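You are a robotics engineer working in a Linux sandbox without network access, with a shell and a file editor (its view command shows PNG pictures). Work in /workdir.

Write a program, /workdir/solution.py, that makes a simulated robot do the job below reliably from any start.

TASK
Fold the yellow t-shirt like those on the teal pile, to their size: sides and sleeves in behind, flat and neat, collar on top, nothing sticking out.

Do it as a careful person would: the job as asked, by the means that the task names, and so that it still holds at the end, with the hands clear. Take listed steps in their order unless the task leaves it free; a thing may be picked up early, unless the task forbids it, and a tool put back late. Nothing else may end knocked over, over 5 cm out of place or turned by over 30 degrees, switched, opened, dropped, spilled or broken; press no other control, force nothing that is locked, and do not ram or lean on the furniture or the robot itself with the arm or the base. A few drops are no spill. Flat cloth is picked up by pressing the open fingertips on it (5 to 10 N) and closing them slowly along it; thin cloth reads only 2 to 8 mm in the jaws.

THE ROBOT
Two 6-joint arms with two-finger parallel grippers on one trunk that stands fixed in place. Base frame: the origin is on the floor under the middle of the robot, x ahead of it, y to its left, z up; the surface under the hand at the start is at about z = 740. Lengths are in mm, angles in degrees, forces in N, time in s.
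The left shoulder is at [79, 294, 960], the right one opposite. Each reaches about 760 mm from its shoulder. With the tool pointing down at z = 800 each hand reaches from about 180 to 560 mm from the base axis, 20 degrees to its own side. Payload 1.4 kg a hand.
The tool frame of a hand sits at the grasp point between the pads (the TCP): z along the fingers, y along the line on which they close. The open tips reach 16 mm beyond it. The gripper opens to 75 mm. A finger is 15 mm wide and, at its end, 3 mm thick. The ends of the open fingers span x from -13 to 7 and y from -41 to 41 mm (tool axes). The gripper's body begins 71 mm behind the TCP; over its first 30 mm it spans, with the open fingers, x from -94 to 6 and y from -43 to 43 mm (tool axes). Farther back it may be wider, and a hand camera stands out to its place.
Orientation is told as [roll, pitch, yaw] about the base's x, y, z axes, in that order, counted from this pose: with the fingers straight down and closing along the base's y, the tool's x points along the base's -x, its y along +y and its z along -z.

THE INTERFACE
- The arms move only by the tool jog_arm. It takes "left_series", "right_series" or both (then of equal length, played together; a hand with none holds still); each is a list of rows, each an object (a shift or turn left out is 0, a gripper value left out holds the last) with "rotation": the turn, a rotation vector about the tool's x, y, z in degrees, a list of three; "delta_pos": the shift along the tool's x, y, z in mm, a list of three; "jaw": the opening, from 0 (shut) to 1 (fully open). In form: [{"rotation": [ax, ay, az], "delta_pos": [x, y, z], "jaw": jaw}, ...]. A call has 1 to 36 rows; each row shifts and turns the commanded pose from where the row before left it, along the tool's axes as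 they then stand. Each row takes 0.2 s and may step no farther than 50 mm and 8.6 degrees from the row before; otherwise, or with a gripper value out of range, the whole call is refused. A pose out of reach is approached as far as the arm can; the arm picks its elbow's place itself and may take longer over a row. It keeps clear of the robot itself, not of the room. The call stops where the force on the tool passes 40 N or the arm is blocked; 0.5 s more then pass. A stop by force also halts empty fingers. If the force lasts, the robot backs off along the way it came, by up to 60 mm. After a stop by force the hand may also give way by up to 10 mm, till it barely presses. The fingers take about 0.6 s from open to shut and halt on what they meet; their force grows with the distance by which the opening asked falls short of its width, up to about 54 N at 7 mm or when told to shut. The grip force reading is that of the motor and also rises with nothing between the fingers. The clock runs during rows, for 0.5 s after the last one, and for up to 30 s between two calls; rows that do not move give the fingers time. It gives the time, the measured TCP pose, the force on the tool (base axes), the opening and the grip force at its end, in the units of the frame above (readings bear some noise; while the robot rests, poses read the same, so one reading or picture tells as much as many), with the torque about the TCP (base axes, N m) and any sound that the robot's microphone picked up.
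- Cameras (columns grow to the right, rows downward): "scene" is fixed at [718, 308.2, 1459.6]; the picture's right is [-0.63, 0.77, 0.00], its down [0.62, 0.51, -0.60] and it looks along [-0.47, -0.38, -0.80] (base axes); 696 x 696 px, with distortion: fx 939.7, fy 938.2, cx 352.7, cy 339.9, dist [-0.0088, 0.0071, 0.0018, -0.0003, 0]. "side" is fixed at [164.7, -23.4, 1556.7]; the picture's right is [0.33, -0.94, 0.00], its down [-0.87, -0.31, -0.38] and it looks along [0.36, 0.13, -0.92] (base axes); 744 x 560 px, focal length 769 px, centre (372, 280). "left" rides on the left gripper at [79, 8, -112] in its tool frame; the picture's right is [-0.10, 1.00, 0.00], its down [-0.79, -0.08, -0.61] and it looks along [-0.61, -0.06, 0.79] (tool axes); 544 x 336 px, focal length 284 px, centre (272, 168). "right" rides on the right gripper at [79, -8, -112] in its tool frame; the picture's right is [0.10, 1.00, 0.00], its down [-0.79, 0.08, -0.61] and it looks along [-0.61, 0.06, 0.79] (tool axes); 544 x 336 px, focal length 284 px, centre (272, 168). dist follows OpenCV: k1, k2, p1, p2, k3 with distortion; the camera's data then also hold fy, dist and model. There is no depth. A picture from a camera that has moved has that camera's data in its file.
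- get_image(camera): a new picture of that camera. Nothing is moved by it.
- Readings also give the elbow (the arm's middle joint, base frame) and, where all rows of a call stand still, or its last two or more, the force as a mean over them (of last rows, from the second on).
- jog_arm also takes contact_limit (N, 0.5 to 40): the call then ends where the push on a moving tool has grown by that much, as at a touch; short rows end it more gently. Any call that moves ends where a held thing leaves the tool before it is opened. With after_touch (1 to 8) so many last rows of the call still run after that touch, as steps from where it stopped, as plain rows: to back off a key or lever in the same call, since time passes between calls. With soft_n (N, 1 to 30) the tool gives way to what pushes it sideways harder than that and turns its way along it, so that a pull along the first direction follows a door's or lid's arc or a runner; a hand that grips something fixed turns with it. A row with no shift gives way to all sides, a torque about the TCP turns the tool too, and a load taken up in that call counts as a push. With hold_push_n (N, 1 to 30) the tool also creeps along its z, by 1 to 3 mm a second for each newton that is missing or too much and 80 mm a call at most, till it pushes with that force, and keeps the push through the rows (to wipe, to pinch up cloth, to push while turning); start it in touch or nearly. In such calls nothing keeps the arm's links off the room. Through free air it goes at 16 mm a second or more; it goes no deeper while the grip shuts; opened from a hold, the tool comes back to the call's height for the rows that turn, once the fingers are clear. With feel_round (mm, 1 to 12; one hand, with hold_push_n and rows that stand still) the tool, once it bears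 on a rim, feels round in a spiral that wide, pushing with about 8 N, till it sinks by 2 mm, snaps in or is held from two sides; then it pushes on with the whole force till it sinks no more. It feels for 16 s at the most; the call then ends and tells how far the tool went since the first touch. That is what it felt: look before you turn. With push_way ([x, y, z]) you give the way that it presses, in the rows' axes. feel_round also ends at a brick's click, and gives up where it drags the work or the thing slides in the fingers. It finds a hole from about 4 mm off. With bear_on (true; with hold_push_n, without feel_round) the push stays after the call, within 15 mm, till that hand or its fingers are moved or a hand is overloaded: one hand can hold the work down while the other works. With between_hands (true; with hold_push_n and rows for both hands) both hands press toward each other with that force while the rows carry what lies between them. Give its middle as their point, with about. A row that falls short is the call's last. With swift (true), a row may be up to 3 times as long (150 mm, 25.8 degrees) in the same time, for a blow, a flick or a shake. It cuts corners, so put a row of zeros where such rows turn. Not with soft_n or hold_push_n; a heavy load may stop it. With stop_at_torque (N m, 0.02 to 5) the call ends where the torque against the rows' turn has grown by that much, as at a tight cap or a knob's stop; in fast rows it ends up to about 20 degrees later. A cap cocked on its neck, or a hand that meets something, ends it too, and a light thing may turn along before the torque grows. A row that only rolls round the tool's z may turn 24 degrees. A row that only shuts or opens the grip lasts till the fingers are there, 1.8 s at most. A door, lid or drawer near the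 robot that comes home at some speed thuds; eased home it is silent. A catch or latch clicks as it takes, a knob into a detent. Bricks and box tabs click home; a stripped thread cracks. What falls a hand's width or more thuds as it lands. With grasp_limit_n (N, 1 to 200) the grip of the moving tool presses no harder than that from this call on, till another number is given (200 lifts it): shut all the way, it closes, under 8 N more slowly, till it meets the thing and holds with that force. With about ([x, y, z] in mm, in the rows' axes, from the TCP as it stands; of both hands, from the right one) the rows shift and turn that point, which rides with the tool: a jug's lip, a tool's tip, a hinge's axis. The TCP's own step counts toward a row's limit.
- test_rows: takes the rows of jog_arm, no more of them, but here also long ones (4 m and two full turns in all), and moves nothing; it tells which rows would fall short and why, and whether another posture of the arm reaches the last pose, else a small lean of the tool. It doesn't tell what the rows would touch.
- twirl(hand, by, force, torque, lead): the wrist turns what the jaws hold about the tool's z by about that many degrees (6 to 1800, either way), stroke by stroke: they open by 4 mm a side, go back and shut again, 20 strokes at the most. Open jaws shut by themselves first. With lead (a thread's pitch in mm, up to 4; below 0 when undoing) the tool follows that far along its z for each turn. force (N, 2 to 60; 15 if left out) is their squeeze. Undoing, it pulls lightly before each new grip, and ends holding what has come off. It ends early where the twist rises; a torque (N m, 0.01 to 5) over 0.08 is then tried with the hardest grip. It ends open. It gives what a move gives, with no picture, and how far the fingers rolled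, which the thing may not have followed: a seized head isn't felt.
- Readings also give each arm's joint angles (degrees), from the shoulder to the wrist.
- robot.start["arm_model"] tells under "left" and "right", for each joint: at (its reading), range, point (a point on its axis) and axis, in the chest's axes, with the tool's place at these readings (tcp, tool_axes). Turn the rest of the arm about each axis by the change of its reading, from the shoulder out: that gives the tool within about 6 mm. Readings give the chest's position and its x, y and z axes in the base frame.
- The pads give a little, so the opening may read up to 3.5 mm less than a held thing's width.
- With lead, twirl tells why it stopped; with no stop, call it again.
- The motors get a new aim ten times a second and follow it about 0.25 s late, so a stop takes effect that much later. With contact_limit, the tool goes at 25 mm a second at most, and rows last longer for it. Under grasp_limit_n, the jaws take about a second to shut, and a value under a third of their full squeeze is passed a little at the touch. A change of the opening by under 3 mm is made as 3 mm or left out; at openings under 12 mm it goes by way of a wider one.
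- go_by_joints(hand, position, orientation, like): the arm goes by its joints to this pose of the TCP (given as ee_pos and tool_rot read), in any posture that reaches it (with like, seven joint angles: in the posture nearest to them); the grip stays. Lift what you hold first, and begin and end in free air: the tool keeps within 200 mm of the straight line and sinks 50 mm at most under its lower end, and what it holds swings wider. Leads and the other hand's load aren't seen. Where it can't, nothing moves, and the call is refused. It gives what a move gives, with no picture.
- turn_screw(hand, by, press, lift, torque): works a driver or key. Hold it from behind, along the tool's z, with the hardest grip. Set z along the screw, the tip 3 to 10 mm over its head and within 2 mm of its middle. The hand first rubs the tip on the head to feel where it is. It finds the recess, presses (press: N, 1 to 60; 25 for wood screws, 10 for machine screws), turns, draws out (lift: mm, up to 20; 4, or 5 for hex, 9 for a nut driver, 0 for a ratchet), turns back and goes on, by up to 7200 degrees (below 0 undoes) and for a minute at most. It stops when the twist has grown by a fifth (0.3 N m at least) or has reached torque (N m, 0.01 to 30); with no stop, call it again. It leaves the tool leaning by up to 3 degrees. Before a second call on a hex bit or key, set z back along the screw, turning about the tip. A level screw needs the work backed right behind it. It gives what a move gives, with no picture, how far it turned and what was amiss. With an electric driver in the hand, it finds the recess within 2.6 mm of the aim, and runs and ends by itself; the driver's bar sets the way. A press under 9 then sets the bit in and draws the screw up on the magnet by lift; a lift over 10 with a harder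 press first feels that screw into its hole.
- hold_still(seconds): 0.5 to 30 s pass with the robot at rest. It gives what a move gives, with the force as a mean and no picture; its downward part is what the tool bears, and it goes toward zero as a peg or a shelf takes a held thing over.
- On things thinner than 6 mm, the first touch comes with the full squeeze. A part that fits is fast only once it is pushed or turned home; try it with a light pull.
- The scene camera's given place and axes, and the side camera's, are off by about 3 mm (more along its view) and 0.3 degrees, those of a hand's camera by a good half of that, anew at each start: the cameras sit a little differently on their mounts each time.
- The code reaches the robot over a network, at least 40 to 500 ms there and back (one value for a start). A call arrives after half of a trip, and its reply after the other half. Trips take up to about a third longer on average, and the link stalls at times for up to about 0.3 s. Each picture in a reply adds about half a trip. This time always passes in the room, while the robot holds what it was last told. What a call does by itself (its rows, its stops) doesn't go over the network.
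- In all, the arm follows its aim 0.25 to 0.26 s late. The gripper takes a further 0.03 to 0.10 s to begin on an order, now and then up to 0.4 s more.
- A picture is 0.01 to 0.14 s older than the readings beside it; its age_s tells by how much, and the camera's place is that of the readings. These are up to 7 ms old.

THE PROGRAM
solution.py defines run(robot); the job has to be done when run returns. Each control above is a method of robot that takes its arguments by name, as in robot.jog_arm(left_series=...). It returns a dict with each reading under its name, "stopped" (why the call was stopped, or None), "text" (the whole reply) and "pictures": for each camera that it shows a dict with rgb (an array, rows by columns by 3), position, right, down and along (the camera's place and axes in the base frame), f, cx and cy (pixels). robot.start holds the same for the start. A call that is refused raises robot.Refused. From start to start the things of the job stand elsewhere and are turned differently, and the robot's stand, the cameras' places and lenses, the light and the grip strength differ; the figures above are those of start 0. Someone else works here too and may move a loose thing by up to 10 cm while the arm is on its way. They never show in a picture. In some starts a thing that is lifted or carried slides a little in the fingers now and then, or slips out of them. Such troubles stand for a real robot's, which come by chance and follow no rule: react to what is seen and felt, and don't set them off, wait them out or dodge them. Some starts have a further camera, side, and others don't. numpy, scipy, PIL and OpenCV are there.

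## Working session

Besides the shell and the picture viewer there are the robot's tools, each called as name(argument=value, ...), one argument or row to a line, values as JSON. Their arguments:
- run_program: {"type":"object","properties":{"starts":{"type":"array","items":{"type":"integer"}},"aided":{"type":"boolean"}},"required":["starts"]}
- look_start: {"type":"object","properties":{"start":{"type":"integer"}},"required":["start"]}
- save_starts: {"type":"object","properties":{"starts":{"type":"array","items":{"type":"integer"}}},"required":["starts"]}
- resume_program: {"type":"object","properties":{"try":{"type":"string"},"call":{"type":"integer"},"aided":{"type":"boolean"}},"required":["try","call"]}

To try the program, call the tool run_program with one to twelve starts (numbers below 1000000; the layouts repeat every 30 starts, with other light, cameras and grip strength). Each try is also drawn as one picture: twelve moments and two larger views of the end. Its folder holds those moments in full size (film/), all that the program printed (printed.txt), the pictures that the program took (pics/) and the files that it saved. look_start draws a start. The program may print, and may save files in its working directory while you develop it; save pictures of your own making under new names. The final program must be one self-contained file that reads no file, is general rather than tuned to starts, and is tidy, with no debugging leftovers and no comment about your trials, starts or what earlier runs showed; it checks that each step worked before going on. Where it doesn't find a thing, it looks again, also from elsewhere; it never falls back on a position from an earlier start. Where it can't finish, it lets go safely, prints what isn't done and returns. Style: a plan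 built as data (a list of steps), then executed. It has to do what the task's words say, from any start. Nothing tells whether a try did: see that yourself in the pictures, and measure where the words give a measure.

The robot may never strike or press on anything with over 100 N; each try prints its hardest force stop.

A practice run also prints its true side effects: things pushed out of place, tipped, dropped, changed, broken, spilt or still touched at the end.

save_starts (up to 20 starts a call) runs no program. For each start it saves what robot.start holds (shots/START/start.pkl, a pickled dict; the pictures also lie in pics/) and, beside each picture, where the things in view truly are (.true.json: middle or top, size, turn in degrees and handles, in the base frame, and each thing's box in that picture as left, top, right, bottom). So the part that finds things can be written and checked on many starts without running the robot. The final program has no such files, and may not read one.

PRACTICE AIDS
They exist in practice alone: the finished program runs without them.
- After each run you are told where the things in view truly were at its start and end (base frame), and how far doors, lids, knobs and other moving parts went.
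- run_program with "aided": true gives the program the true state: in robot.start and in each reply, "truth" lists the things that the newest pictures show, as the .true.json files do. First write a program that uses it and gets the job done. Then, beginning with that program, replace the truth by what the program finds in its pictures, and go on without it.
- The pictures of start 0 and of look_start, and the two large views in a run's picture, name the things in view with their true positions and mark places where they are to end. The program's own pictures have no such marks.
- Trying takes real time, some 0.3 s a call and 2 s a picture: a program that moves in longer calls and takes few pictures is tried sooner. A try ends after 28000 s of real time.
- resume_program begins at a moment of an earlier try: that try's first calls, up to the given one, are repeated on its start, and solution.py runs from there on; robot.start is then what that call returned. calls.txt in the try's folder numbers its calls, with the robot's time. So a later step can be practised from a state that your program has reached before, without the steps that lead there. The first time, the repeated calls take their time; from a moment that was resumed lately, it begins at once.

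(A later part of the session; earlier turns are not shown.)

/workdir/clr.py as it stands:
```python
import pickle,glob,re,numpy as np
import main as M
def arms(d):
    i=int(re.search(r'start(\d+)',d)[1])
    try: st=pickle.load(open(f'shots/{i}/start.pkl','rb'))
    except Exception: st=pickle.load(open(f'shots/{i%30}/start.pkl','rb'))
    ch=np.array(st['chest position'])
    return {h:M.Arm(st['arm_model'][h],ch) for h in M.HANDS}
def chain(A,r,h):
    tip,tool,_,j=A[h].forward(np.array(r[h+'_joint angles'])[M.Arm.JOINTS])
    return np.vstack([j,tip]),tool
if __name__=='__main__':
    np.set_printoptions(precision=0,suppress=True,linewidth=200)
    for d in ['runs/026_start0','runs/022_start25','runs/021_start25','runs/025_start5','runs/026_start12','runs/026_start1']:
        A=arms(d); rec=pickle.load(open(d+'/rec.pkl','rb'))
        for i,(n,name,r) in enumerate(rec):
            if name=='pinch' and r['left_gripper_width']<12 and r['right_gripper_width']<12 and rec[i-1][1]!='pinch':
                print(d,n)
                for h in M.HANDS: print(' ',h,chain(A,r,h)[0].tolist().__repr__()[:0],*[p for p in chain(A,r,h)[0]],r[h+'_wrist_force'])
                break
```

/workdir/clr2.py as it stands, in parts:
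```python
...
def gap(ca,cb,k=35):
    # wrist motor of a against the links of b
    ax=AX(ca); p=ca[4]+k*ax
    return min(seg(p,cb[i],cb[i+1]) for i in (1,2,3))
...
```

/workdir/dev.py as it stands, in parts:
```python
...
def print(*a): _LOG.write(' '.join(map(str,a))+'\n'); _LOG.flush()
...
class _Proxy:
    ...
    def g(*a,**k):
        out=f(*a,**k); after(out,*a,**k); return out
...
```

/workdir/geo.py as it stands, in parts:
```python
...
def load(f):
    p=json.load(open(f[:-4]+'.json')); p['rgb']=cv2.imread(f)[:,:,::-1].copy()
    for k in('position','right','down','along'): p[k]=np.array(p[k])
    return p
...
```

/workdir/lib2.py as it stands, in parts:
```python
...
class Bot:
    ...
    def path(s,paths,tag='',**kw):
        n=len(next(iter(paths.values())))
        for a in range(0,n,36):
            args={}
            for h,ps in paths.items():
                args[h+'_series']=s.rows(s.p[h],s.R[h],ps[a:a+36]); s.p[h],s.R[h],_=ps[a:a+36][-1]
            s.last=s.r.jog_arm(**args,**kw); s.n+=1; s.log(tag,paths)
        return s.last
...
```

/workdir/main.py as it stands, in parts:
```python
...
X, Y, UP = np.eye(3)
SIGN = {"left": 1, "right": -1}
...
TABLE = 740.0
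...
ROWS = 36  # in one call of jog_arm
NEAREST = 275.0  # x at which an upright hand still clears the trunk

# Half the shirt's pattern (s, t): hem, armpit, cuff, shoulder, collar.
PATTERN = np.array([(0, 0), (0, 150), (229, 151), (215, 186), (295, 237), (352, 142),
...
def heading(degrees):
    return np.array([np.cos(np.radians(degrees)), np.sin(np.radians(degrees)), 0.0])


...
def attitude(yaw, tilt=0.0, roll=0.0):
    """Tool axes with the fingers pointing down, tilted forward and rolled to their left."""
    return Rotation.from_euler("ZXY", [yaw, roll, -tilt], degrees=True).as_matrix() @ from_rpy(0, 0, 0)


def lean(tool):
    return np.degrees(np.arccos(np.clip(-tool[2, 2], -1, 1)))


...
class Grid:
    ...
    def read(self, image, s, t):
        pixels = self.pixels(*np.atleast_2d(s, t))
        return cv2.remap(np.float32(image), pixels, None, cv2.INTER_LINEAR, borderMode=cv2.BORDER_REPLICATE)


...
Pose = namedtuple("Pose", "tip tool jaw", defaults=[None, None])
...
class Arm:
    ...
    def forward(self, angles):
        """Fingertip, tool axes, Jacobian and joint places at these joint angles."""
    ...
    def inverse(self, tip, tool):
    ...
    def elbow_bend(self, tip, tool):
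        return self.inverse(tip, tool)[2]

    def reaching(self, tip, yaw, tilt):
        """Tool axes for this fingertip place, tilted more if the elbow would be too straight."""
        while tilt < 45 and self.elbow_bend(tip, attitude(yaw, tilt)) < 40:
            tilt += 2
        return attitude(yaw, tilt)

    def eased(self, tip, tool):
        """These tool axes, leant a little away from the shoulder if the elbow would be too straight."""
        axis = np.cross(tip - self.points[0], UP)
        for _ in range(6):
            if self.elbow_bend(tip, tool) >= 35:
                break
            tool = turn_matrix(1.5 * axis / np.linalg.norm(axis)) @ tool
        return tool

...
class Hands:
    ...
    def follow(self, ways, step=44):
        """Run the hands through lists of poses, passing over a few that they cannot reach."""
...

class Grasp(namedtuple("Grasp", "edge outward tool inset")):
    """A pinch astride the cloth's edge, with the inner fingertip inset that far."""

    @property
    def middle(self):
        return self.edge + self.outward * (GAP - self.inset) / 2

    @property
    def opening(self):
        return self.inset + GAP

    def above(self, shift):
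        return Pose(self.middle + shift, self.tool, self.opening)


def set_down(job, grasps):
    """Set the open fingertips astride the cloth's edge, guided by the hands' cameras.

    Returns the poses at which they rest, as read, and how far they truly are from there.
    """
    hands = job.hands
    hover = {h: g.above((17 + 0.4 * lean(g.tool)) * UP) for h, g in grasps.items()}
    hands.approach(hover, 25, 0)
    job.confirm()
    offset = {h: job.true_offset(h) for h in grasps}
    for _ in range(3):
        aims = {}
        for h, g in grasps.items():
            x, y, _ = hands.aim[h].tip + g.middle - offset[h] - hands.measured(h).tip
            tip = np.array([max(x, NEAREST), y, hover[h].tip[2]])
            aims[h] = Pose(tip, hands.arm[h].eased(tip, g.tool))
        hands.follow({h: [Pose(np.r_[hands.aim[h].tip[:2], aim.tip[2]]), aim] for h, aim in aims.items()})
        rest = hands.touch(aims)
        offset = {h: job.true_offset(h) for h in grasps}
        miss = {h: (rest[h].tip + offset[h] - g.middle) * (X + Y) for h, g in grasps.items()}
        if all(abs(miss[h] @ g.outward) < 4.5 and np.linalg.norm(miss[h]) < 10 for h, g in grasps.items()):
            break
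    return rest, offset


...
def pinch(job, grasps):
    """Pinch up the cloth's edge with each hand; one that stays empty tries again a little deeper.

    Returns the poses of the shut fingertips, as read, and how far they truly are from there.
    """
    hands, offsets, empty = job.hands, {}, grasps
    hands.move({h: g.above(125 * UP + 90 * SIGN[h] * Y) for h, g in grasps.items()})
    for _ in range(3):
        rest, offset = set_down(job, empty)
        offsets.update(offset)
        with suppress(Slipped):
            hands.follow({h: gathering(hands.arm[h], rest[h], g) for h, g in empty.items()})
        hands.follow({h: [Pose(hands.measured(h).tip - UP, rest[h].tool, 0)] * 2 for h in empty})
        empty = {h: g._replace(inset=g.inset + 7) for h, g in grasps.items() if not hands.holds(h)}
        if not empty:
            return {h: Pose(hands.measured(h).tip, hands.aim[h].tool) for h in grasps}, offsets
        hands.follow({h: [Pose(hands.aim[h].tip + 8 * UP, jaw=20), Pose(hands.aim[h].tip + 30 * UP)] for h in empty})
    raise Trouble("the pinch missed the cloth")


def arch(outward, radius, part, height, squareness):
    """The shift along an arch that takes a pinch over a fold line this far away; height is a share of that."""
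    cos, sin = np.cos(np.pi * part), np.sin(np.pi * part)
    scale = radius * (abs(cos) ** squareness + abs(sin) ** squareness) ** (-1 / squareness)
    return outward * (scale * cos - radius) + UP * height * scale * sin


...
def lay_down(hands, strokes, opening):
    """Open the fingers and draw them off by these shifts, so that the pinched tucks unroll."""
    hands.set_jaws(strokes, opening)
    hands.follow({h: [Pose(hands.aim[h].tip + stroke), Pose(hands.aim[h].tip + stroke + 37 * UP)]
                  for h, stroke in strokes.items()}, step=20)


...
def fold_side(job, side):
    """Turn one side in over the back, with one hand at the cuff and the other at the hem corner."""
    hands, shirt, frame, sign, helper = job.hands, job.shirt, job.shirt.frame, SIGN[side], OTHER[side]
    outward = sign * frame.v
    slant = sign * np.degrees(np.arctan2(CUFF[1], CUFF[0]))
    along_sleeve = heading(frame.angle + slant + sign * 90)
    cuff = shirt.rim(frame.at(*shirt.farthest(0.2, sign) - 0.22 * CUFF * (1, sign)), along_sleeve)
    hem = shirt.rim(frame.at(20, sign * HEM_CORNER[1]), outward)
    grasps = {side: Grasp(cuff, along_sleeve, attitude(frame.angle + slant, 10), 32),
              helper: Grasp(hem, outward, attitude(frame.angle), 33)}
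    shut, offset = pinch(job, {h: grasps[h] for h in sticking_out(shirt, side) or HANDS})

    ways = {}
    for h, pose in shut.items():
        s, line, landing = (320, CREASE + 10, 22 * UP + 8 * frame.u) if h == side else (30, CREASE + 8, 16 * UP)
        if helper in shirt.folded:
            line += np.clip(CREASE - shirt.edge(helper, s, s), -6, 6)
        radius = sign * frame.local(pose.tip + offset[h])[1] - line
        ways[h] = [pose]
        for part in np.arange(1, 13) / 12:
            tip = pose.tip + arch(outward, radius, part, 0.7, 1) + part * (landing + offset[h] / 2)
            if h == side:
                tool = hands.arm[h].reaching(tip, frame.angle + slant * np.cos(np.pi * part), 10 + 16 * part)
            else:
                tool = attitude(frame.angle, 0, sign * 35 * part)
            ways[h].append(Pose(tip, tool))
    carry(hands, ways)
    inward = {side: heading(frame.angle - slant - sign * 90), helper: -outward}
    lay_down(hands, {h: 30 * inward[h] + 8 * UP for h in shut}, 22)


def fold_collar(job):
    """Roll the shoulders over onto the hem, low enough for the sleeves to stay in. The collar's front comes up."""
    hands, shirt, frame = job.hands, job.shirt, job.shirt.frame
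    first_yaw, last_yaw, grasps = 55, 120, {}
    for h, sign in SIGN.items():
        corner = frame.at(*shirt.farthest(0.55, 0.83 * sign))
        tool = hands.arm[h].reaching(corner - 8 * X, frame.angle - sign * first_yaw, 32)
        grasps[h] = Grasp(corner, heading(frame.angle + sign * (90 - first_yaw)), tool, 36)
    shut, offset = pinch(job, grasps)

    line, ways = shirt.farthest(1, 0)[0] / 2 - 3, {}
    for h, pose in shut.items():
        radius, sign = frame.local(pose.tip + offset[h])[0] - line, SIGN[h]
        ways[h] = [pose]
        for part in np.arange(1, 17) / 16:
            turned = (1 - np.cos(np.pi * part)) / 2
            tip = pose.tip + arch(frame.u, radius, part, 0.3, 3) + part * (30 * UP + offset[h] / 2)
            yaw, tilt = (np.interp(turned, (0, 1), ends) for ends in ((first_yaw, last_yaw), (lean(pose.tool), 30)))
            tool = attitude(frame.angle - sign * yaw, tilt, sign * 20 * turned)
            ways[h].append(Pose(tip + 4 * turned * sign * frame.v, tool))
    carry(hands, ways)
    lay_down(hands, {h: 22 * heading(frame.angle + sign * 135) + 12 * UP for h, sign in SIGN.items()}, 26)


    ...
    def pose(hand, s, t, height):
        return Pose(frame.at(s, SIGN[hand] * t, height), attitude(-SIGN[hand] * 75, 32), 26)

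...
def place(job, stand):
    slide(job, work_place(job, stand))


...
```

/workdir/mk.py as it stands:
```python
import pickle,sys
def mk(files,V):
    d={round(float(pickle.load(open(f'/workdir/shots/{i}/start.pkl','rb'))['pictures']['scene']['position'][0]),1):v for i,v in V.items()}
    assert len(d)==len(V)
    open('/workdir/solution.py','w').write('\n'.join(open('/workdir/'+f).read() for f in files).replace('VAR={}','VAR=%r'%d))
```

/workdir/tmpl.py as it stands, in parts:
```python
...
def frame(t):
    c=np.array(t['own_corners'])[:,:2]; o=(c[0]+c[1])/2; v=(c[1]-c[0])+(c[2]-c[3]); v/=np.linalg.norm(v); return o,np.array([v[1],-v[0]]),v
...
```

```bash
cd /workdir && python3 - <<'E'
s=open('main.py').read()
def rep(a,b,n=1):
    global s
    assert s.count(a)==n,(a,s.count(a))
    s=s.replace(a,b)
rep('''    def reaching(self, tip, yaw, tilt):
        """Tool axes for this fingertip place, tilted more if the elbow would be too straight."""
        while tilt < 45 and self.elbow_bend(tip, attitude(yaw, tilt)) < 40:
''','''    def reaching(self, tip, yaw, tilt, bend):
        """Tool axes for this fingertip place, tilted more if the elbow would bend less than this."""
        while tilt < 45 and self.elbow_bend(tip, attitude(yaw, tilt)) < bend:
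''')
rep('''NEAREST = 275.0  # x at which an upright hand still clears the trunk
''','''NEAREST = 275.0  # x at which an upright hand still clears the trunk
LOW_ELBOW, HIGH_ELBOW = 38, 53  # least bends: to keep its reach, and to pass over the other arm's wrist
''')
rep("if self.elbow_bend(tip, tool) >= 35:","if self.elbow_bend(tip, tool) >= LOW_ELBOW:")
rep('''class Grasp(namedtuple("Grasp", "edge outward tool inset")):
    """A pinch astride the cloth's edge, with the inner fingertip inset that far."""
''','''class Grasp(namedtuple("Grasp", "edge outward inset stance")):
    """A pinch astride the cloth's edge, the inner fingertip inset that far; stance gives tool axes for a place."""
''')
rep('''    def above(self, shift):
        return Pose(self.middle + shift, self.tool, self.opening)
''','''    def above(self, shift):
        tool = self.stance(self.middle)
        return Pose(self.middle + shift + 0.4 * lean(tool) * UP, tool, self.opening)
''')
rep('''    hover = {h: g.above((17 + 0.4 * lean(g.tool)) * UP) for h, g in grasps.items()}
''','''    hover = {h: g.above(17 * UP) for h, g in grasps.items()}
''')
rep('''            tip = np.array([max(x, NEAREST), y, hover[h].tip[2]])
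            aims[h] = Pose(tip, hands.arm[h].eased(tip, g.tool))
''','''            tip = np.array([max(x, NEAREST), y, TABLE])
            aims[h] = Pose(np.r_[tip[:2], hover[h].tip[2]], g.stance(tip))
''')
rep("g.above(125 * UP + 90 * SIGN[h] * Y)","g.above(120 * UP + 90 * SIGN[h] * Y)")
rep('''    grasps = {side: Grasp(cuff, along_sleeve, attitude(frame.angle + slant, 10), 32),
              helper: Grasp(hem, outward, attitude(frame.angle), 33)}
''','''    over_helper = partial(hands.arm[side].reaching, bend=HIGH_ELBOW)
    grasps = {side: Grasp(cuff, along_sleeve, 32, partial(over_helper, yaw=frame.angle + slant, tilt=10)),
              helper: Grasp(hem, outward, 33, partial(hands.arm[helper].eased, tool=attitude(frame.angle)))}
''')
rep("tool = hands.arm[h].reaching(tip, frame.angle + slant * np.cos(np.pi * part), 10 + 16 * part)",
    "tool = over_helper(tip, frame.angle + slant * np.cos(np.pi * part), 10 + 16 * part)")
rep('''        tool = hands.arm[h].reaching(corner - 8 * X, frame.angle - sign * first_yaw, 32)
        grasps[h] = Grasp(corner, heading(frame.angle + sign * (90 - first_yaw)), tool, 36)
''','''        stance = partial(hands.arm[h].reaching, yaw=frame.angle - sign * first_yaw, tilt=32, bend=LOW_ELBOW)
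        grasps[h] = Grasp(corner, heading(frame.angle + sign * (90 - first_yaw)), 36, stance)
''')
open('main.py','w').write(s)
E
python3 - <<'E'
import pickle,glob,re,numpy as np,sys
sys.path.insert(0,'/workdir'); import os; os.chdir('/workdir')
import main as M
from clr import arms
# hover lag and touch heights over the recorded runs
lag=[];tz={}
for d in sorted(glob.glob('runs/02[3-6]_*')):
    if d.endswith('026_start16'): continue
    for l in open(d+'/log.txt'):
        m=re.search(r'\] (\w+):(\d+) (\w) cmd=(\[.*?\]) tip=(\[.*?\]) rot=(\[.*?\])',l)
        if m and m[1] in('set_down','touch','slide','pat'):
            c,t,r=map(eval,m.groups()[3:]); tz.setdefault((m[1],round(c[2]/10)*10),[]).append(t[2]-c[2])
for k,v in sorted(tz.items()): print(k,len(v),np.round(np.percentile(v,[0,5,50,95,100]),1))
A=arms('runs/026_start0')
for tip in([550,-205,740],[563,-153,740],[565,-215,740],[560,-130,740]):
    t=A['right'].reaching(np.array(tip,float),-32,10,53); print(tip,round(M.lean(t)),A['right'].elbow_bend(np.array(tip,float),t),A['right'].elbow_bend(np.array(tip,float),M.attitude(-32,10)))
for tip in([560,-100,800],[570,-30,790],[575,50,762],[590,50,762]):
  for b in(40,53):
    t=A['right'].reaching(np.array(tip,float),10 if tip[1]<0 else 32,18 if tip[1]<0 else 26,b); print(tip,b,round(M.lean(t)))
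for tip in([284,-135,740],[290,-160,740]): print(tip,A['left'].elbow_bend(np.array(tip,float),M.attitude(0)),M.lean(A['left'].eased(np.array(tip,float),M.attitude(0))))
E
```

```text
('pat', 800) 510 [-17.6 -13.   -3.9   1.8   5.7]
('set_down', 760) 398 [-8.2 -5.4  2.2  5.5 14.6]
('set_down', 770) 224 [-11.4  -7.8   2.7   7.4  11.5]
('slide', 720) 13 [15.  17.5 22.  22.8 22.9]
('slide', 730) 117 [ 3.8 10.4 16.1 23.3 24.9]
('slide', 740) 18 [ 1.5  9.3 16.7 19.4 19.5]
('slide', 770) 51 [-6.6 -6.1 -3.6 -2.7 -2. ]
('slide', 780) 230 [-7.2 -5.9  0.8  4.3  5.9]
('slide', 790) 1 [-8.3 -8.3 -8.3 -8.3 -8.3]
('slide', 800) 22 [-5.5 -3.7 -0.6  0.9  3.5]
('touch', 740) 353 [ 1.5  3.   6.1 11.2 16. ]
('touch', 750) 129 [ 2.1  3.8  6.7 11.2 12.9]
[550, -205, 740] 10 57.04932472438512 57.04932472438512
[563, -153, 740] 18 56.425365341218075 38.09545156270564
[565, -215, 740] 12 53.208203749963666 48.47379720220995
[560, -130, 740] 18 53.04579301765203 33.17305375265301
[560, -100, 800] 40 18
[560, -100, 800] 53 20
[570, -30, 790] 40 26
[570, -30, 790] 53 28
[575, 50, 762] 40 34
[575, 50, 762] 53 38
[590, 50, 762] 40 36
[590, 50, 762] 53 40
[284, -135, 740] 48.96337580255177 0.0
[290, -160, 740] 13.748691539199406 3.0000000000000444
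```

```bash
cd /workdir && python3 - <<'E'
import pickle,numpy as np
import main as M
from clr import arms,chain
from clr2 import gap,seg
np.set_printoptions(precision=0,suppress=True,linewidth=200)
d='runs/026_start2'; A=arms(d)
for n,name,r in pickle.load(open(d+'/rec.pkl','rb')):
    if n in(34,35,36,37):
        print(n,name)
        for h in M.HANDS: print(' ',h,*chain(A,r,h)[0][2:],r[h+'_tool_rot'])
def ch(h,tip,tool):
    t,_,_,j=A[h].forward(A[h].inverse(tip,tool)); return np.vstack([j,t])
for bend in(40,53):
  for cuff0,hem0 in(((560,-190,742),(286,-118,742)),((575,-195,742),(285,-143,742)),((575,-142,742),(290,-82,742))):
    out=[]
    for part in np.arange(0,13)/12:
        y0=-87+ (0 if cuff0[1]<-150 else 45)
        c=np.array(cuff0,float)+M.arch(-M.Y,y0-cuff0[1],part,.7,1)+part*np.array([8,0,22])
        hm=np.array(hem0,float)+M.arch(-M.Y,40,part,.7,1)+part*np.array([0,0,16])
        tc=A['right'].reaching(c,-32.5*np.cos(np.pi*part),10+16*part,bend); th=M.attitude(0,0,-35*part)
        a,b=ch('right',c,tc),ch('left',hm,th); out.append(round(gap(b,a)))
    c=c+[-16,25,8]; hm=hm+[0,30,8]; out.append(round(gap(ch('left',hm,th),ch('right',c,tc))))
    c=c+[0,0,37]; hm=hm+[0,0,37]; out.append(round(gap(ch('left',hm,th),ch('right',c,tc))))
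    print(bend,out,round(M.lean(tc)))
E
```

```text
34 pinch
  left [ 194.   75. 1065.] [ 320. -135. 1007.] [ 342. -171.  934.] [ 322. -139.  897.] [ 279. -144.  750.] [-1.9, -0.5, 0.7]
  right [ 311. -251. 1079.] [ 547. -204. 1003.] [ 595. -195.  935.] [ 562. -206.  895.] [ 547. -197.  743.] [-0.1, -10.2, -31.7]
35 carry
  left [ 187.  175. 1171.] [303.  59. 979.] [351.  12. 929.] [326.  17. 883.] [282. -66. 762.] [-34.2, 0.4, 1.0]
  right [ 276. -141. 1051.] [ 476.    6. 1006.] [534.  48. 963.] [522.  38. 913.] [555.  59. 764.] [-0.1, -31.2, 32.7]
36 lay_down
  left [ 186.  175. 1172.] [303.  60. 980.] [351.  12. 930.] [326.  17. 884.] [282. -66. 763.] [-34.3, 0.4, 0.7]
  right [ 275. -141. 1052.] [ 474.    7. 1006.] [533.  50. 965.] [522.  41. 914.] [557.  63. 766.] [-0.1, -32.3, 32.9]
37 lay_down
  left [ 164.  208. 1196.] [ 301.   87. 1023.] [351.  42. 972.] [324.  46. 926.] [280. -37. 806.] [-34.6, 0.4, 0.5]
  right [ 265. -130. 1055.] [ 459.   31. 1042.] [514.  77. 999.] [503.  65. 948.] [536.  86. 800.] [-0.2, -31.1, 33.4]
40 [137, 136, 136, 138, 141, 144, 151, 149, 150, 152, 154, 154, 150, 149, 147] 28
40 [123, 126, 126, 128, 131, 134, 141, 139, 136, 138, 139, 139, 134, 133, 130] 32
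40 [125, 124, 126, 128, 133, 138, 144, 142, 143, 147, 150, 149, 146, 141, 141] 36
53 [141, 140, 140, 142, 145, 149, 153, 150, 149, 152, 153, 153, 146, 140, 140] 32
53 [134, 132, 132, 134, 136, 140, 144, 140, 139, 139, 139, 138, 129, 127, 126] 36
53 [128, 126, 125, 128, 131, 135, 141, 137, 141, 143, 145, 146, 138, 134, 134] 40
```

```bash
cd /workdir && python3 - <<'E'
s=open('main.py').read()
def rep(a,b,n=1):
    global s
    assert s.count(a)==n,(a,s.count(a))
    s=s.replace(a,b)
rep('''    over_helper = partial(hands.arm[side].reaching, bend=HIGH_ELBOW)
    grasps = {side: Grasp(cuff, along_sleeve, 32, partial(over_helper, yaw=frame.angle + slant, tilt=10)),
              helper: Grasp(hem, outward, 33, partial(hands.arm[helper].eased, tool=attitude(frame.angle)))}
''','''    at_cuff = partial(hands.arm[side].reaching, yaw=frame.angle + slant, tilt=10, bend=HIGH_ELBOW)
    at_hem = partial(hands.arm[helper].eased, tool=attitude(frame.angle))
    grasps = {side: Grasp(cuff, along_sleeve, 32, at_cuff), helper: Grasp(hem, outward, 33, at_hem)}
''')
rep('''                tool = over_helper(tip, frame.angle + slant * np.cos(np.pi * part), 10 + 16 * part)
''','''                tilt = np.interp(part, (0, 1), (lean(pose.tool), 26))
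                tool = hands.arm[h].reaching(tip, frame.angle + slant * np.cos(np.pi * part), tilt)
''')
rep("def reaching(self, tip, yaw, tilt, bend):","def reaching(self, tip, yaw, tilt, bend=LOW_ELBOW):")
rep("tilt=32, bend=LOW_ELBOW)","tilt=32)")
rep("LOW_ELBOW, HIGH_ELBOW = 38, 53","LOW_ELBOW, HIGH_ELBOW = 39, 53")
rep('''    hands.follow({h: [Pose(hands.aim[h].tip + stroke), Pose(hands.aim[h].tip + stroke + 37 * UP)]
                  for h, stroke in strokes.items()}, step=20)
''','''    hands.follow({h: [Pose(hands.aim[h].tip + stroke + rise * (UP + 0.3 * SIGN[h] * Y)) for rise in (0, 37)]
                  for h, stroke in strokes.items()}, step=20)
''')
open('main.py','w').write(s)
E
python3 -m pyflakes main.py 2>/dev/null; awk 'length>120' main.py; python3 -c "
from mk import mk
mk(['main.py','dev.py'],{16:dict(noside=1),0:{},25:{},5:{},22:dict(noside=1),3:dict(slip={1:('right',0.3)}),11:dict(slip={1:('left',0.5)}),20:dict(slip={2:('left',0.55)}),24:dict(slip={2:('right',0.8)}),26:dict(slip={3:('left',0.3)}),29:dict(slip={3:('right',0.6)}),13:dict(slip={3:('right',0.8)})})"; python3 -c "import ast;ast.parse(open('solution.py').read())"
```

```text
(no output)
```

run_program(
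  starts=[16,0,25,5,22,3,11,20,24,26,29,13],
  aided=true,
)

```text
start 16: the program ran to its end; ended at 267 s after 140 calls; force stops 0; side effects: none; picture: runs/029_start16/film.png
truly, at the start (base frame, mm): yellow t-shirt middle [525.0, 110.0, 742.0], its own corners (two of the hem, then the upper outer ends) [[329.0, -52.0, 742.0], [311.0, 249.0, 742.0], [612.0, 346.0, 743.0], [639.0, -113.0, 743.0]], the middle of its top edge [705.0, 121.0, 742.0], 100% lying open; folded teal t-shirt middle [537.0, -263.0, 770.0], turned -93.0 degrees; folded teal t-shirt middle [542.0, -258.0, 750.0], turned -95.0 degrees
truly, at the end (base frame, mm): yellow t-shirt middle [394.0, 1.0, 751.0], its own corners (two of the hem, then the upper outer ends) [[297.0, -38.0, 751.0], [307.0, 27.0, 749.0], [400.0, -39.0, 749.0], [373.0, 45.0, 753.0]], the middle of its top edge [301.0, 6.0, 747.0], 27% lying open; glazed lid middle [464.0, 645.0, 758.0], turned 0.0 degrees; folded teal t-shirt middle [537.0, -263.0, 770.0], turned -93.0 degrees; folded teal t-shirt middle [542.0, -258.0, 750.0], turned -95.0 degrees; short divider middle [464.0, 825.0, 770.0], turned 0.0 degrees; divider rack middle [464.0, 825.0, 753.0], turned -90.0 degrees

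start 0: the program ran to its end; ended at 144 s after 87 calls; force stops 0; side effects: none; picture: runs/029_start0/film.png
truly, at the start (base frame, mm): yellow t-shirt middle [558.0, 68.0, 742.0], its own corners (two of the hem, then the upper outer ends) [[360.0, -92.0, 742.0], [346.0, 209.0, 742.0], [648.0, 303.0, 743.0], [670.0, -157.0, 743.0]], the middle of its top edge [738.0, 77.0, 742.0], 100% lying open; folded teal t-shirt middle [542.0, -320.0, 770.0], turned -96.0 degrees; folded teal t-shirt middle [547.0, -315.0, 750.0], turned -98.0 degrees
truly, at the end (base frame, mm): yellow t-shirt middle [389.0, 5.0, 751.0], its own corners (two of the hem, then the upper outer ends) [[295.0, -43.0, 753.0], [302.0, 47.0, 754.0], [362.0, -20.0, 745.0], [367.0, 52.0, 756.0]], the middle of its top edge [298.0, 20.0, 748.0], 29% lying open; glazed lid middle [464.0, 595.0, 758.0], turned 0.0 degrees; folded teal t-shirt middle [542.0, -320.0, 770.0], turned -96.0 degrees; folded teal t-shirt middle [547.0, -315.0, 750.0], turned -98.0 degrees

start 25: the program ran to its end; ended at 135 s after 83 calls; force stops 0; side effects: none; picture: runs/029_start25/film.png
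truly, at the start (base frame, mm): yellow t-shirt middle [410.0, -4.0, 742.0], its own corners (two of the hem, then the upper outer ends) [[182.0, -117.0, 742.0], [234.0, 180.0, 742.0], [549.0, 205.0, 743.0], [469.0, -248.0, 743.0]], the middle of its top edge [587.0, -35.0, 742.0], 100% lying open; folded teal t-shirt middle [364.0, -428.0, 770.0], turned -73.0 degrees; folded teal t-shirt middle [368.0, -418.0, 750.0], turned -75.0 degrees
truly, at the end (base frame, mm): yellow t-shirt middle [390.0, -6.0, 751.0], its own corners (two of the hem, then the upper outer ends) [[316.0, -40.0, 753.0], [310.0, 32.0, 750.0], [376.0, -43.0, 751.0], [351.0, 15.0, 751.0]], the middle of its top edge [288.0, 7.0, 742.0], 29% lying open; folded teal t-shirt middle [364.0, -428.0, 770.0], turned -73.0 degrees; glazed lid middle [364.0, 495.0, 758.0], turned 0.0 degrees; folded teal t-shirt middle [368.0, -418.0, 750.0], turned -75.0 degrees

start 5: the program ran to its end; ended at 123 s after 83 calls; force stops 0; side effects: none; picture: runs/029_start5/film.png
truly, at the start (base frame, mm): yellow t-shirt middle [453.0, -45.0, 742.0], its own corners (two of the hem, then the upper outer ends) [[255.0, -205.0, 742.0], [241.0, 96.0, 742.0], [543.0, 190.0, 743.0], [565.0, -270.0, 743.0]], the middle of its top edge [633.0, -36.0, 742.0], 100% lying open; folded teal t-shirt middle [414.0, -486.0, 770.0], turned -65.0 degrees; folded teal t-shirt middle [416.0, -476.0, 750.0], turned -68.0 degrees
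truly, at the end (base frame, mm): yellow t-shirt middle [394.0, -5.0, 751.0], its own corners (two of the hem, then the upper outer ends) [[312.0, -41.0, 753.0], [314.0, 31.0, 755.0], [384.0, -12.0, 745.0], [367.0, 22.0, 755.0]], the middle of its top edge [300.0, -5.0, 742.0], 30% lying open; folded teal t-shirt middle [414.0, -486.0, 770.0], turned -65.0 degrees; folded teal t-shirt middle [416.0, -476.0, 750.0], turned -68.0 degrees; glazed lid middle [414.0, 445.0, 758.0], turned 0.0 degrees

start 22: the program ran to its end; ended at 322 s after 152 calls; force stops 0; side effects: none; picture: runs/029_start22/film.png
truly, at the start (base frame, mm): yellow t-shirt middle [510.0, 91.0, 742.0], its own corners (two of the hem, then the upper outer ends) [[332.0, -91.0, 742.0], [283.0, 206.0, 742.0], [572.0, 335.0, 743.0], [647.0, -120.0, 743.0]], the middle of its top edge [687.0, 120.0, 742.0], 100% lying open; folded teal t-shirt middle [412.0, -283.0, 770.0], turned -84.0 degrees; folded teal t-shirt middle [418.0, -275.0, 750.0], turned -87.0 degrees
truly, at the end (base frame, mm): yellow t-shirt middle [466.0, 29.0, 745.0], its own corners (two of the hem, then the upper outer ends) [[276.0, -28.0, 755.0], [264.0, 147.0, 742.0], [548.0, 234.0, 741.0], [580.0, 40.0, 749.0]], the middle of its top edge [643.0, 11.0, 742.0], 78% lying open; folded teal t-shirt middle [412.0, -283.0, 770.0], turned -84.0 degrees; glazed lid middle [464.0, 595.0, 758.0], turned 0.0 degrees; folded teal t-shirt middle [418.0, -275.0, 750.0], turned -87.0 degrees; short divider middle [464.0, 775.0, 770.0], turned 0.0 degrees; divider rack middle [464.0, 775.0, 753.0], turned -90.0 degrees; short divider middle [464.0, 807.0, 770.0], turned 0.0 degrees

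start 3: the program ran to its end; ended at 168 s after 97 calls; force stops 0; side effects: none; picture: runs/029_start3/film.png
truly, at the start (base frame, mm): yellow t-shirt middle [483.0, 50.0, 742.0], its own corners (two of the hem, then the upper outer ends) [[256.0, -64.0, 742.0], [306.0, 233.0, 742.0], [621.0, 260.0, 743.0], [544.0, -194.0, 743.0]], the middle of its top edge [660.0, 20.0, 742.0], 100% lying open; folded teal t-shirt middle [452.0, -371.0, 770.0], turned -110.0 degrees; folded teal t-shirt middle [455.0, -369.0, 750.0], turned -112.0 degrees
truly, at the end (base frame, mm): yellow t-shirt middle [395.0, -3.0, 751.0], its own corners (two of the hem, then the upper outer ends) [[304.0, -46.0, 754.0], [306.0, 38.0, 755.0], [369.0, -36.0, 745.0], [364.0, 19.0, 754.0]], the middle of its top edge [298.0, 2.0, 747.0], 30% lying open; folded teal t-shirt middle [452.0, -371.0, 770.0], turned -110.0 degrees; folded teal t-shirt middle [455.0, -369.0, 750.0], turned -112.0 degrees

start 11: the program ran to its end; ended at 278 s after 141 calls; force stops 0; side effects: none; picture: runs/029_start11/film.png
truly, at the start (base frame, mm): yellow t-shirt middle [452.0, -12.0, 742.0], its own corners (two of the hem, then the upper outer ends) [[291.0, -209.0, 742.0], [216.0, 83.0, 742.0], [492.0, 236.0, 743.0], [607.0, -210.0, 743.0]], the middle of its top edge [626.0, 33.0, 742.0], 100% lying open; folded teal t-shirt middle [364.0, -448.0, 770.0], turned -86.0 degrees; folded teal t-shirt middle [370.0, -442.0, 750.0], turned -89.0 degrees; glazed lid middle [364.0, 495.0, 758.0], turned 0.0 degrees
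truly, at the end (base frame, mm): yellow t-shirt middle [387.0, 7.0, 750.0], its own corners (two of the hem, then the upper outer ends) [[293.0, -86.0, 752.0], [301.0, 59.0, 749.0], [368.0, -7.0, 745.0], [365.0, 48.0, 752.0]], the middle of its top edge [295.0, 13.0, 748.0], 31% lying open; folded teal t-shirt middle [364.0, -448.0, 770.0], turned -86.0 degrees; glazed lid middle [364.0, 495.0, 758.0], turned 0.0 degrees; folded teal t-shirt middle [370.0, -442.0, 750.0], turned -89.0 degrees; short divider middle [364.0, 675.0, 770.0], turned 0.0 degrees; divider rack middle [364.0, 675.0, 753.0], turned -90.0 degrees; short divider middle [364.0, 707.0, 770.0], turned 0.0 degrees

start 20: the program ran to its end; ended at 261 s after 120 calls; force stops 0; side effects: none; picture: runs/029_start20/film.png
truly, at the start (base frame, mm): yellow t-shirt middle [419.0, -42.0, 742.0], its own corners (two of the hem, then the upper outer ends) [[192.0, -156.0, 742.0], [242.0, 141.0, 742.0], [557.0, 168.0, 743.0], [480.0, -286.0, 743.0]], the middle of its top edge [596.0, -72.0, 742.0], 100% lying open; folded teal t-shirt middle [307.0, -435.0, 770.0], turned -91.0 degrees; folded teal t-shirt middle [313.0, -430.0, 750.0], turned -93.0 degrees
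truly, at the end (base frame, mm): yellow t-shirt middle [394.0, 4.0, 750.0], its own corners (two of the hem, then the upper outer ends) [[308.0, -41.0, 750.0], [329.0, 135.0, 752.0], [378.0, 95.0, 745.0], [367.0, 32.0, 745.0]], the middle of its top edge [295.0, 7.0, 742.0], 34% lying open; folded teal t-shirt middle [307.0, -435.0, 770.0], turned -91.0 degrees; folded teal t-shirt middle [313.0, -430.0, 750.0], turned -93.0 degrees; glazed lid middle [364.0, 445.0, 758.0], turned 0.0 degrees; divider rack middle [364.0, 625.0, 753.0], turned -90.0 degrees

start 24: the program ran to its end; ended at 203 s after 95 calls; force stops 0; side effects: none; picture: runs/029_start24/film.png
truly, at the start (base frame, mm): yellow t-shirt middle [421.0, 31.0, 742.0], its own corners (two of the hem, then the upper outer ends) [[186.0, -68.0, 742.0], [256.0, 225.0, 742.0], [572.0, 231.0, 743.0], [466.0, -216.0, 743.0]], the middle of its top edge [596.0, -11.0, 742.0], 100% lying open; folded teal t-shirt middle [399.0, -373.0, 770.0], turned -111.0 degrees; folded teal t-shirt middle [402.0, -370.0, 750.0], turned -113.0 degrees
truly, at the end (base frame, mm): yellow t-shirt middle [391.0, -6.0, 751.0], its own corners (two of the hem, then the upper outer ends) [[309.0, -42.0, 756.0], [309.0, 46.0, 751.0], [348.0, -28.0, 750.0], [359.0, -6.0, 748.0]], the middle of its top edge [298.0, -8.0, 747.0], 29% lying open; glazed lid middle [364.0, 545.0, 758.0], turned 0.0 degrees; folded teal t-shirt middle [399.0, -373.0, 770.0], turned -111.0 degrees; folded teal t-shirt middle [402.0, -370.0, 750.0], turned -113.0 degrees

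start 26: the program ran to its end; ended at 214 s after 101 calls; force stops 0; side effects: none; picture: runs/029_start26/film.png
truly, at the start (base frame, mm): yellow t-shirt middle [382.0, 85.0, 742.0], its own corners (two of the hem, then the upper outer ends) [[189.0, -81.0, 742.0], [166.0, 219.0, 742.0], [465.0, 322.0, 743.0], [500.0, -137.0, 743.0]], the middle of its top edge [561.0, 98.0, 742.0], 100% lying open; folded teal t-shirt middle [329.0, -318.0, 770.0], turned -100.0 degrees; folded teal t-shirt middle [333.0, -314.0, 750.0], turned -102.0 degrees; glazed lid middle [314.0, 595.0, 758.0], turned 0.0 degrees
truly, at the end (base frame, mm): yellow t-shirt middle [389.0, 2.0, 751.0], its own corners (two of the hem, then the upper outer ends) [[311.0, -35.0, 750.0], [307.0, 53.0, 750.0], [362.0, -24.0, 745.0], [347.0, 29.0, 752.0]], the middle of its top edge [290.0, -3.0, 742.0], 30% lying open; glazed lid middle [314.0, 595.0, 758.0], turned 0.0 degrees; folded teal t-shirt middle [329.0, -318.0, 770.0], turned -100.0 degrees; folded teal t-shirt middle [333.0, -314.0, 750.0], turned -102.0 degrees; divider rack middle [314.0, 775.0, 753.0], turned -90.0 degrees

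start 29: the program ran to its end; ended at 204 s after 105 calls; force stops 0; side effects: none; picture: runs/029_start29/film.png
truly, at the start (base frame, mm): yellow t-shirt middle [463.0, 146.0, 742.0], its own corners (two of the hem, then the upper outer ends) [[290.0, -41.0, 742.0], [233.0, 255.0, 742.0], [518.0, 391.0, 743.0], [606.0, -61.0, 743.0]], the middle of its top edge [639.0, 180.0, 742.0], 100% lying open; folded teal t-shirt middle [378.0, -245.0, 770.0], turned -85.0 degrees; folded teal t-shirt middle [384.0, -238.0, 750.0], turned -88.0 degrees
truly, at the end (base frame, mm): yellow t-shirt middle [386.0, -7.0, 750.0], its own corners (two of the hem, then the upper outer ends) [[304.0, -29.0, 751.0], [325.0, 42.0, 748.0], [352.0, -34.0, 750.0], [335.0, 11.0, 750.0]], the middle of its top edge [293.0, -9.0, 745.0], 30% lying open; glazed lid middle [414.0, 645.0, 758.0], turned 0.0 degrees; folded teal t-shirt middle [378.0, -245.0, 770.0], turned -85.0 degrees; folded teal t-shirt middle [384.0, -238.0, 750.0], turned -88.0 degrees; short divider middle [414.0, 825.0, 770.0], turned 0.0 degrees; divider rack middle [414.0, 825.0, 753.0], turned -90.0 degrees; short divider middle [414.0, 857.0, 770.0], turned 0.0 degrees

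start 13: the program ran to its end; ended at 158 s after 81 calls; force stops 0; side effects: none; picture: runs/029_start13/film.png
truly, at the start (base frame, mm): yellow t-shirt middle [494.0, 53.0, 742.0], its own corners (two of the hem, then the upper outer ends) [[296.0, -106.0, 742.0], [282.0, 194.0, 742.0], [584.0, 288.0, 743.0], [605.0, -172.0, 743.0]], the middle of its top edge [674.0, 62.0, 742.0], 100% lying open; folded teal t-shirt middle [360.0, -417.0, 770.0], turned -93.0 degrees; folded teal t-shirt middle [365.0, -412.0, 750.0], turned -95.0 degrees
truly, at the end (base frame, mm): yellow t-shirt middle [388.0, -2.0, 750.0], its own corners (two of the hem, then the upper outer ends) [[297.0, -44.0, 750.0], [301.0, 44.0, 749.0], [342.0, -25.0, 745.0], [357.0, 40.0, 753.0]], the middle of its top edge [295.0, -5.0, 748.0], 29% lying open; folded teal t-shirt middle [360.0, -417.0, 770.0], turned -93.0 degrees; folded teal t-shirt middle [365.0, -412.0, 750.0], turned -95.0 degrees; glazed lid middle [414.0, 545.0, 758.0], turned 0.0 degrees; short divider middle [414.0, 725.0, 770.0], turned 0.0 degrees; divider rack middle [414.0, 725.0, 753.0], turned -90.0 degrees; short divider middle [414.0, 757.0, 770.0], turned 0.0 degrees
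```

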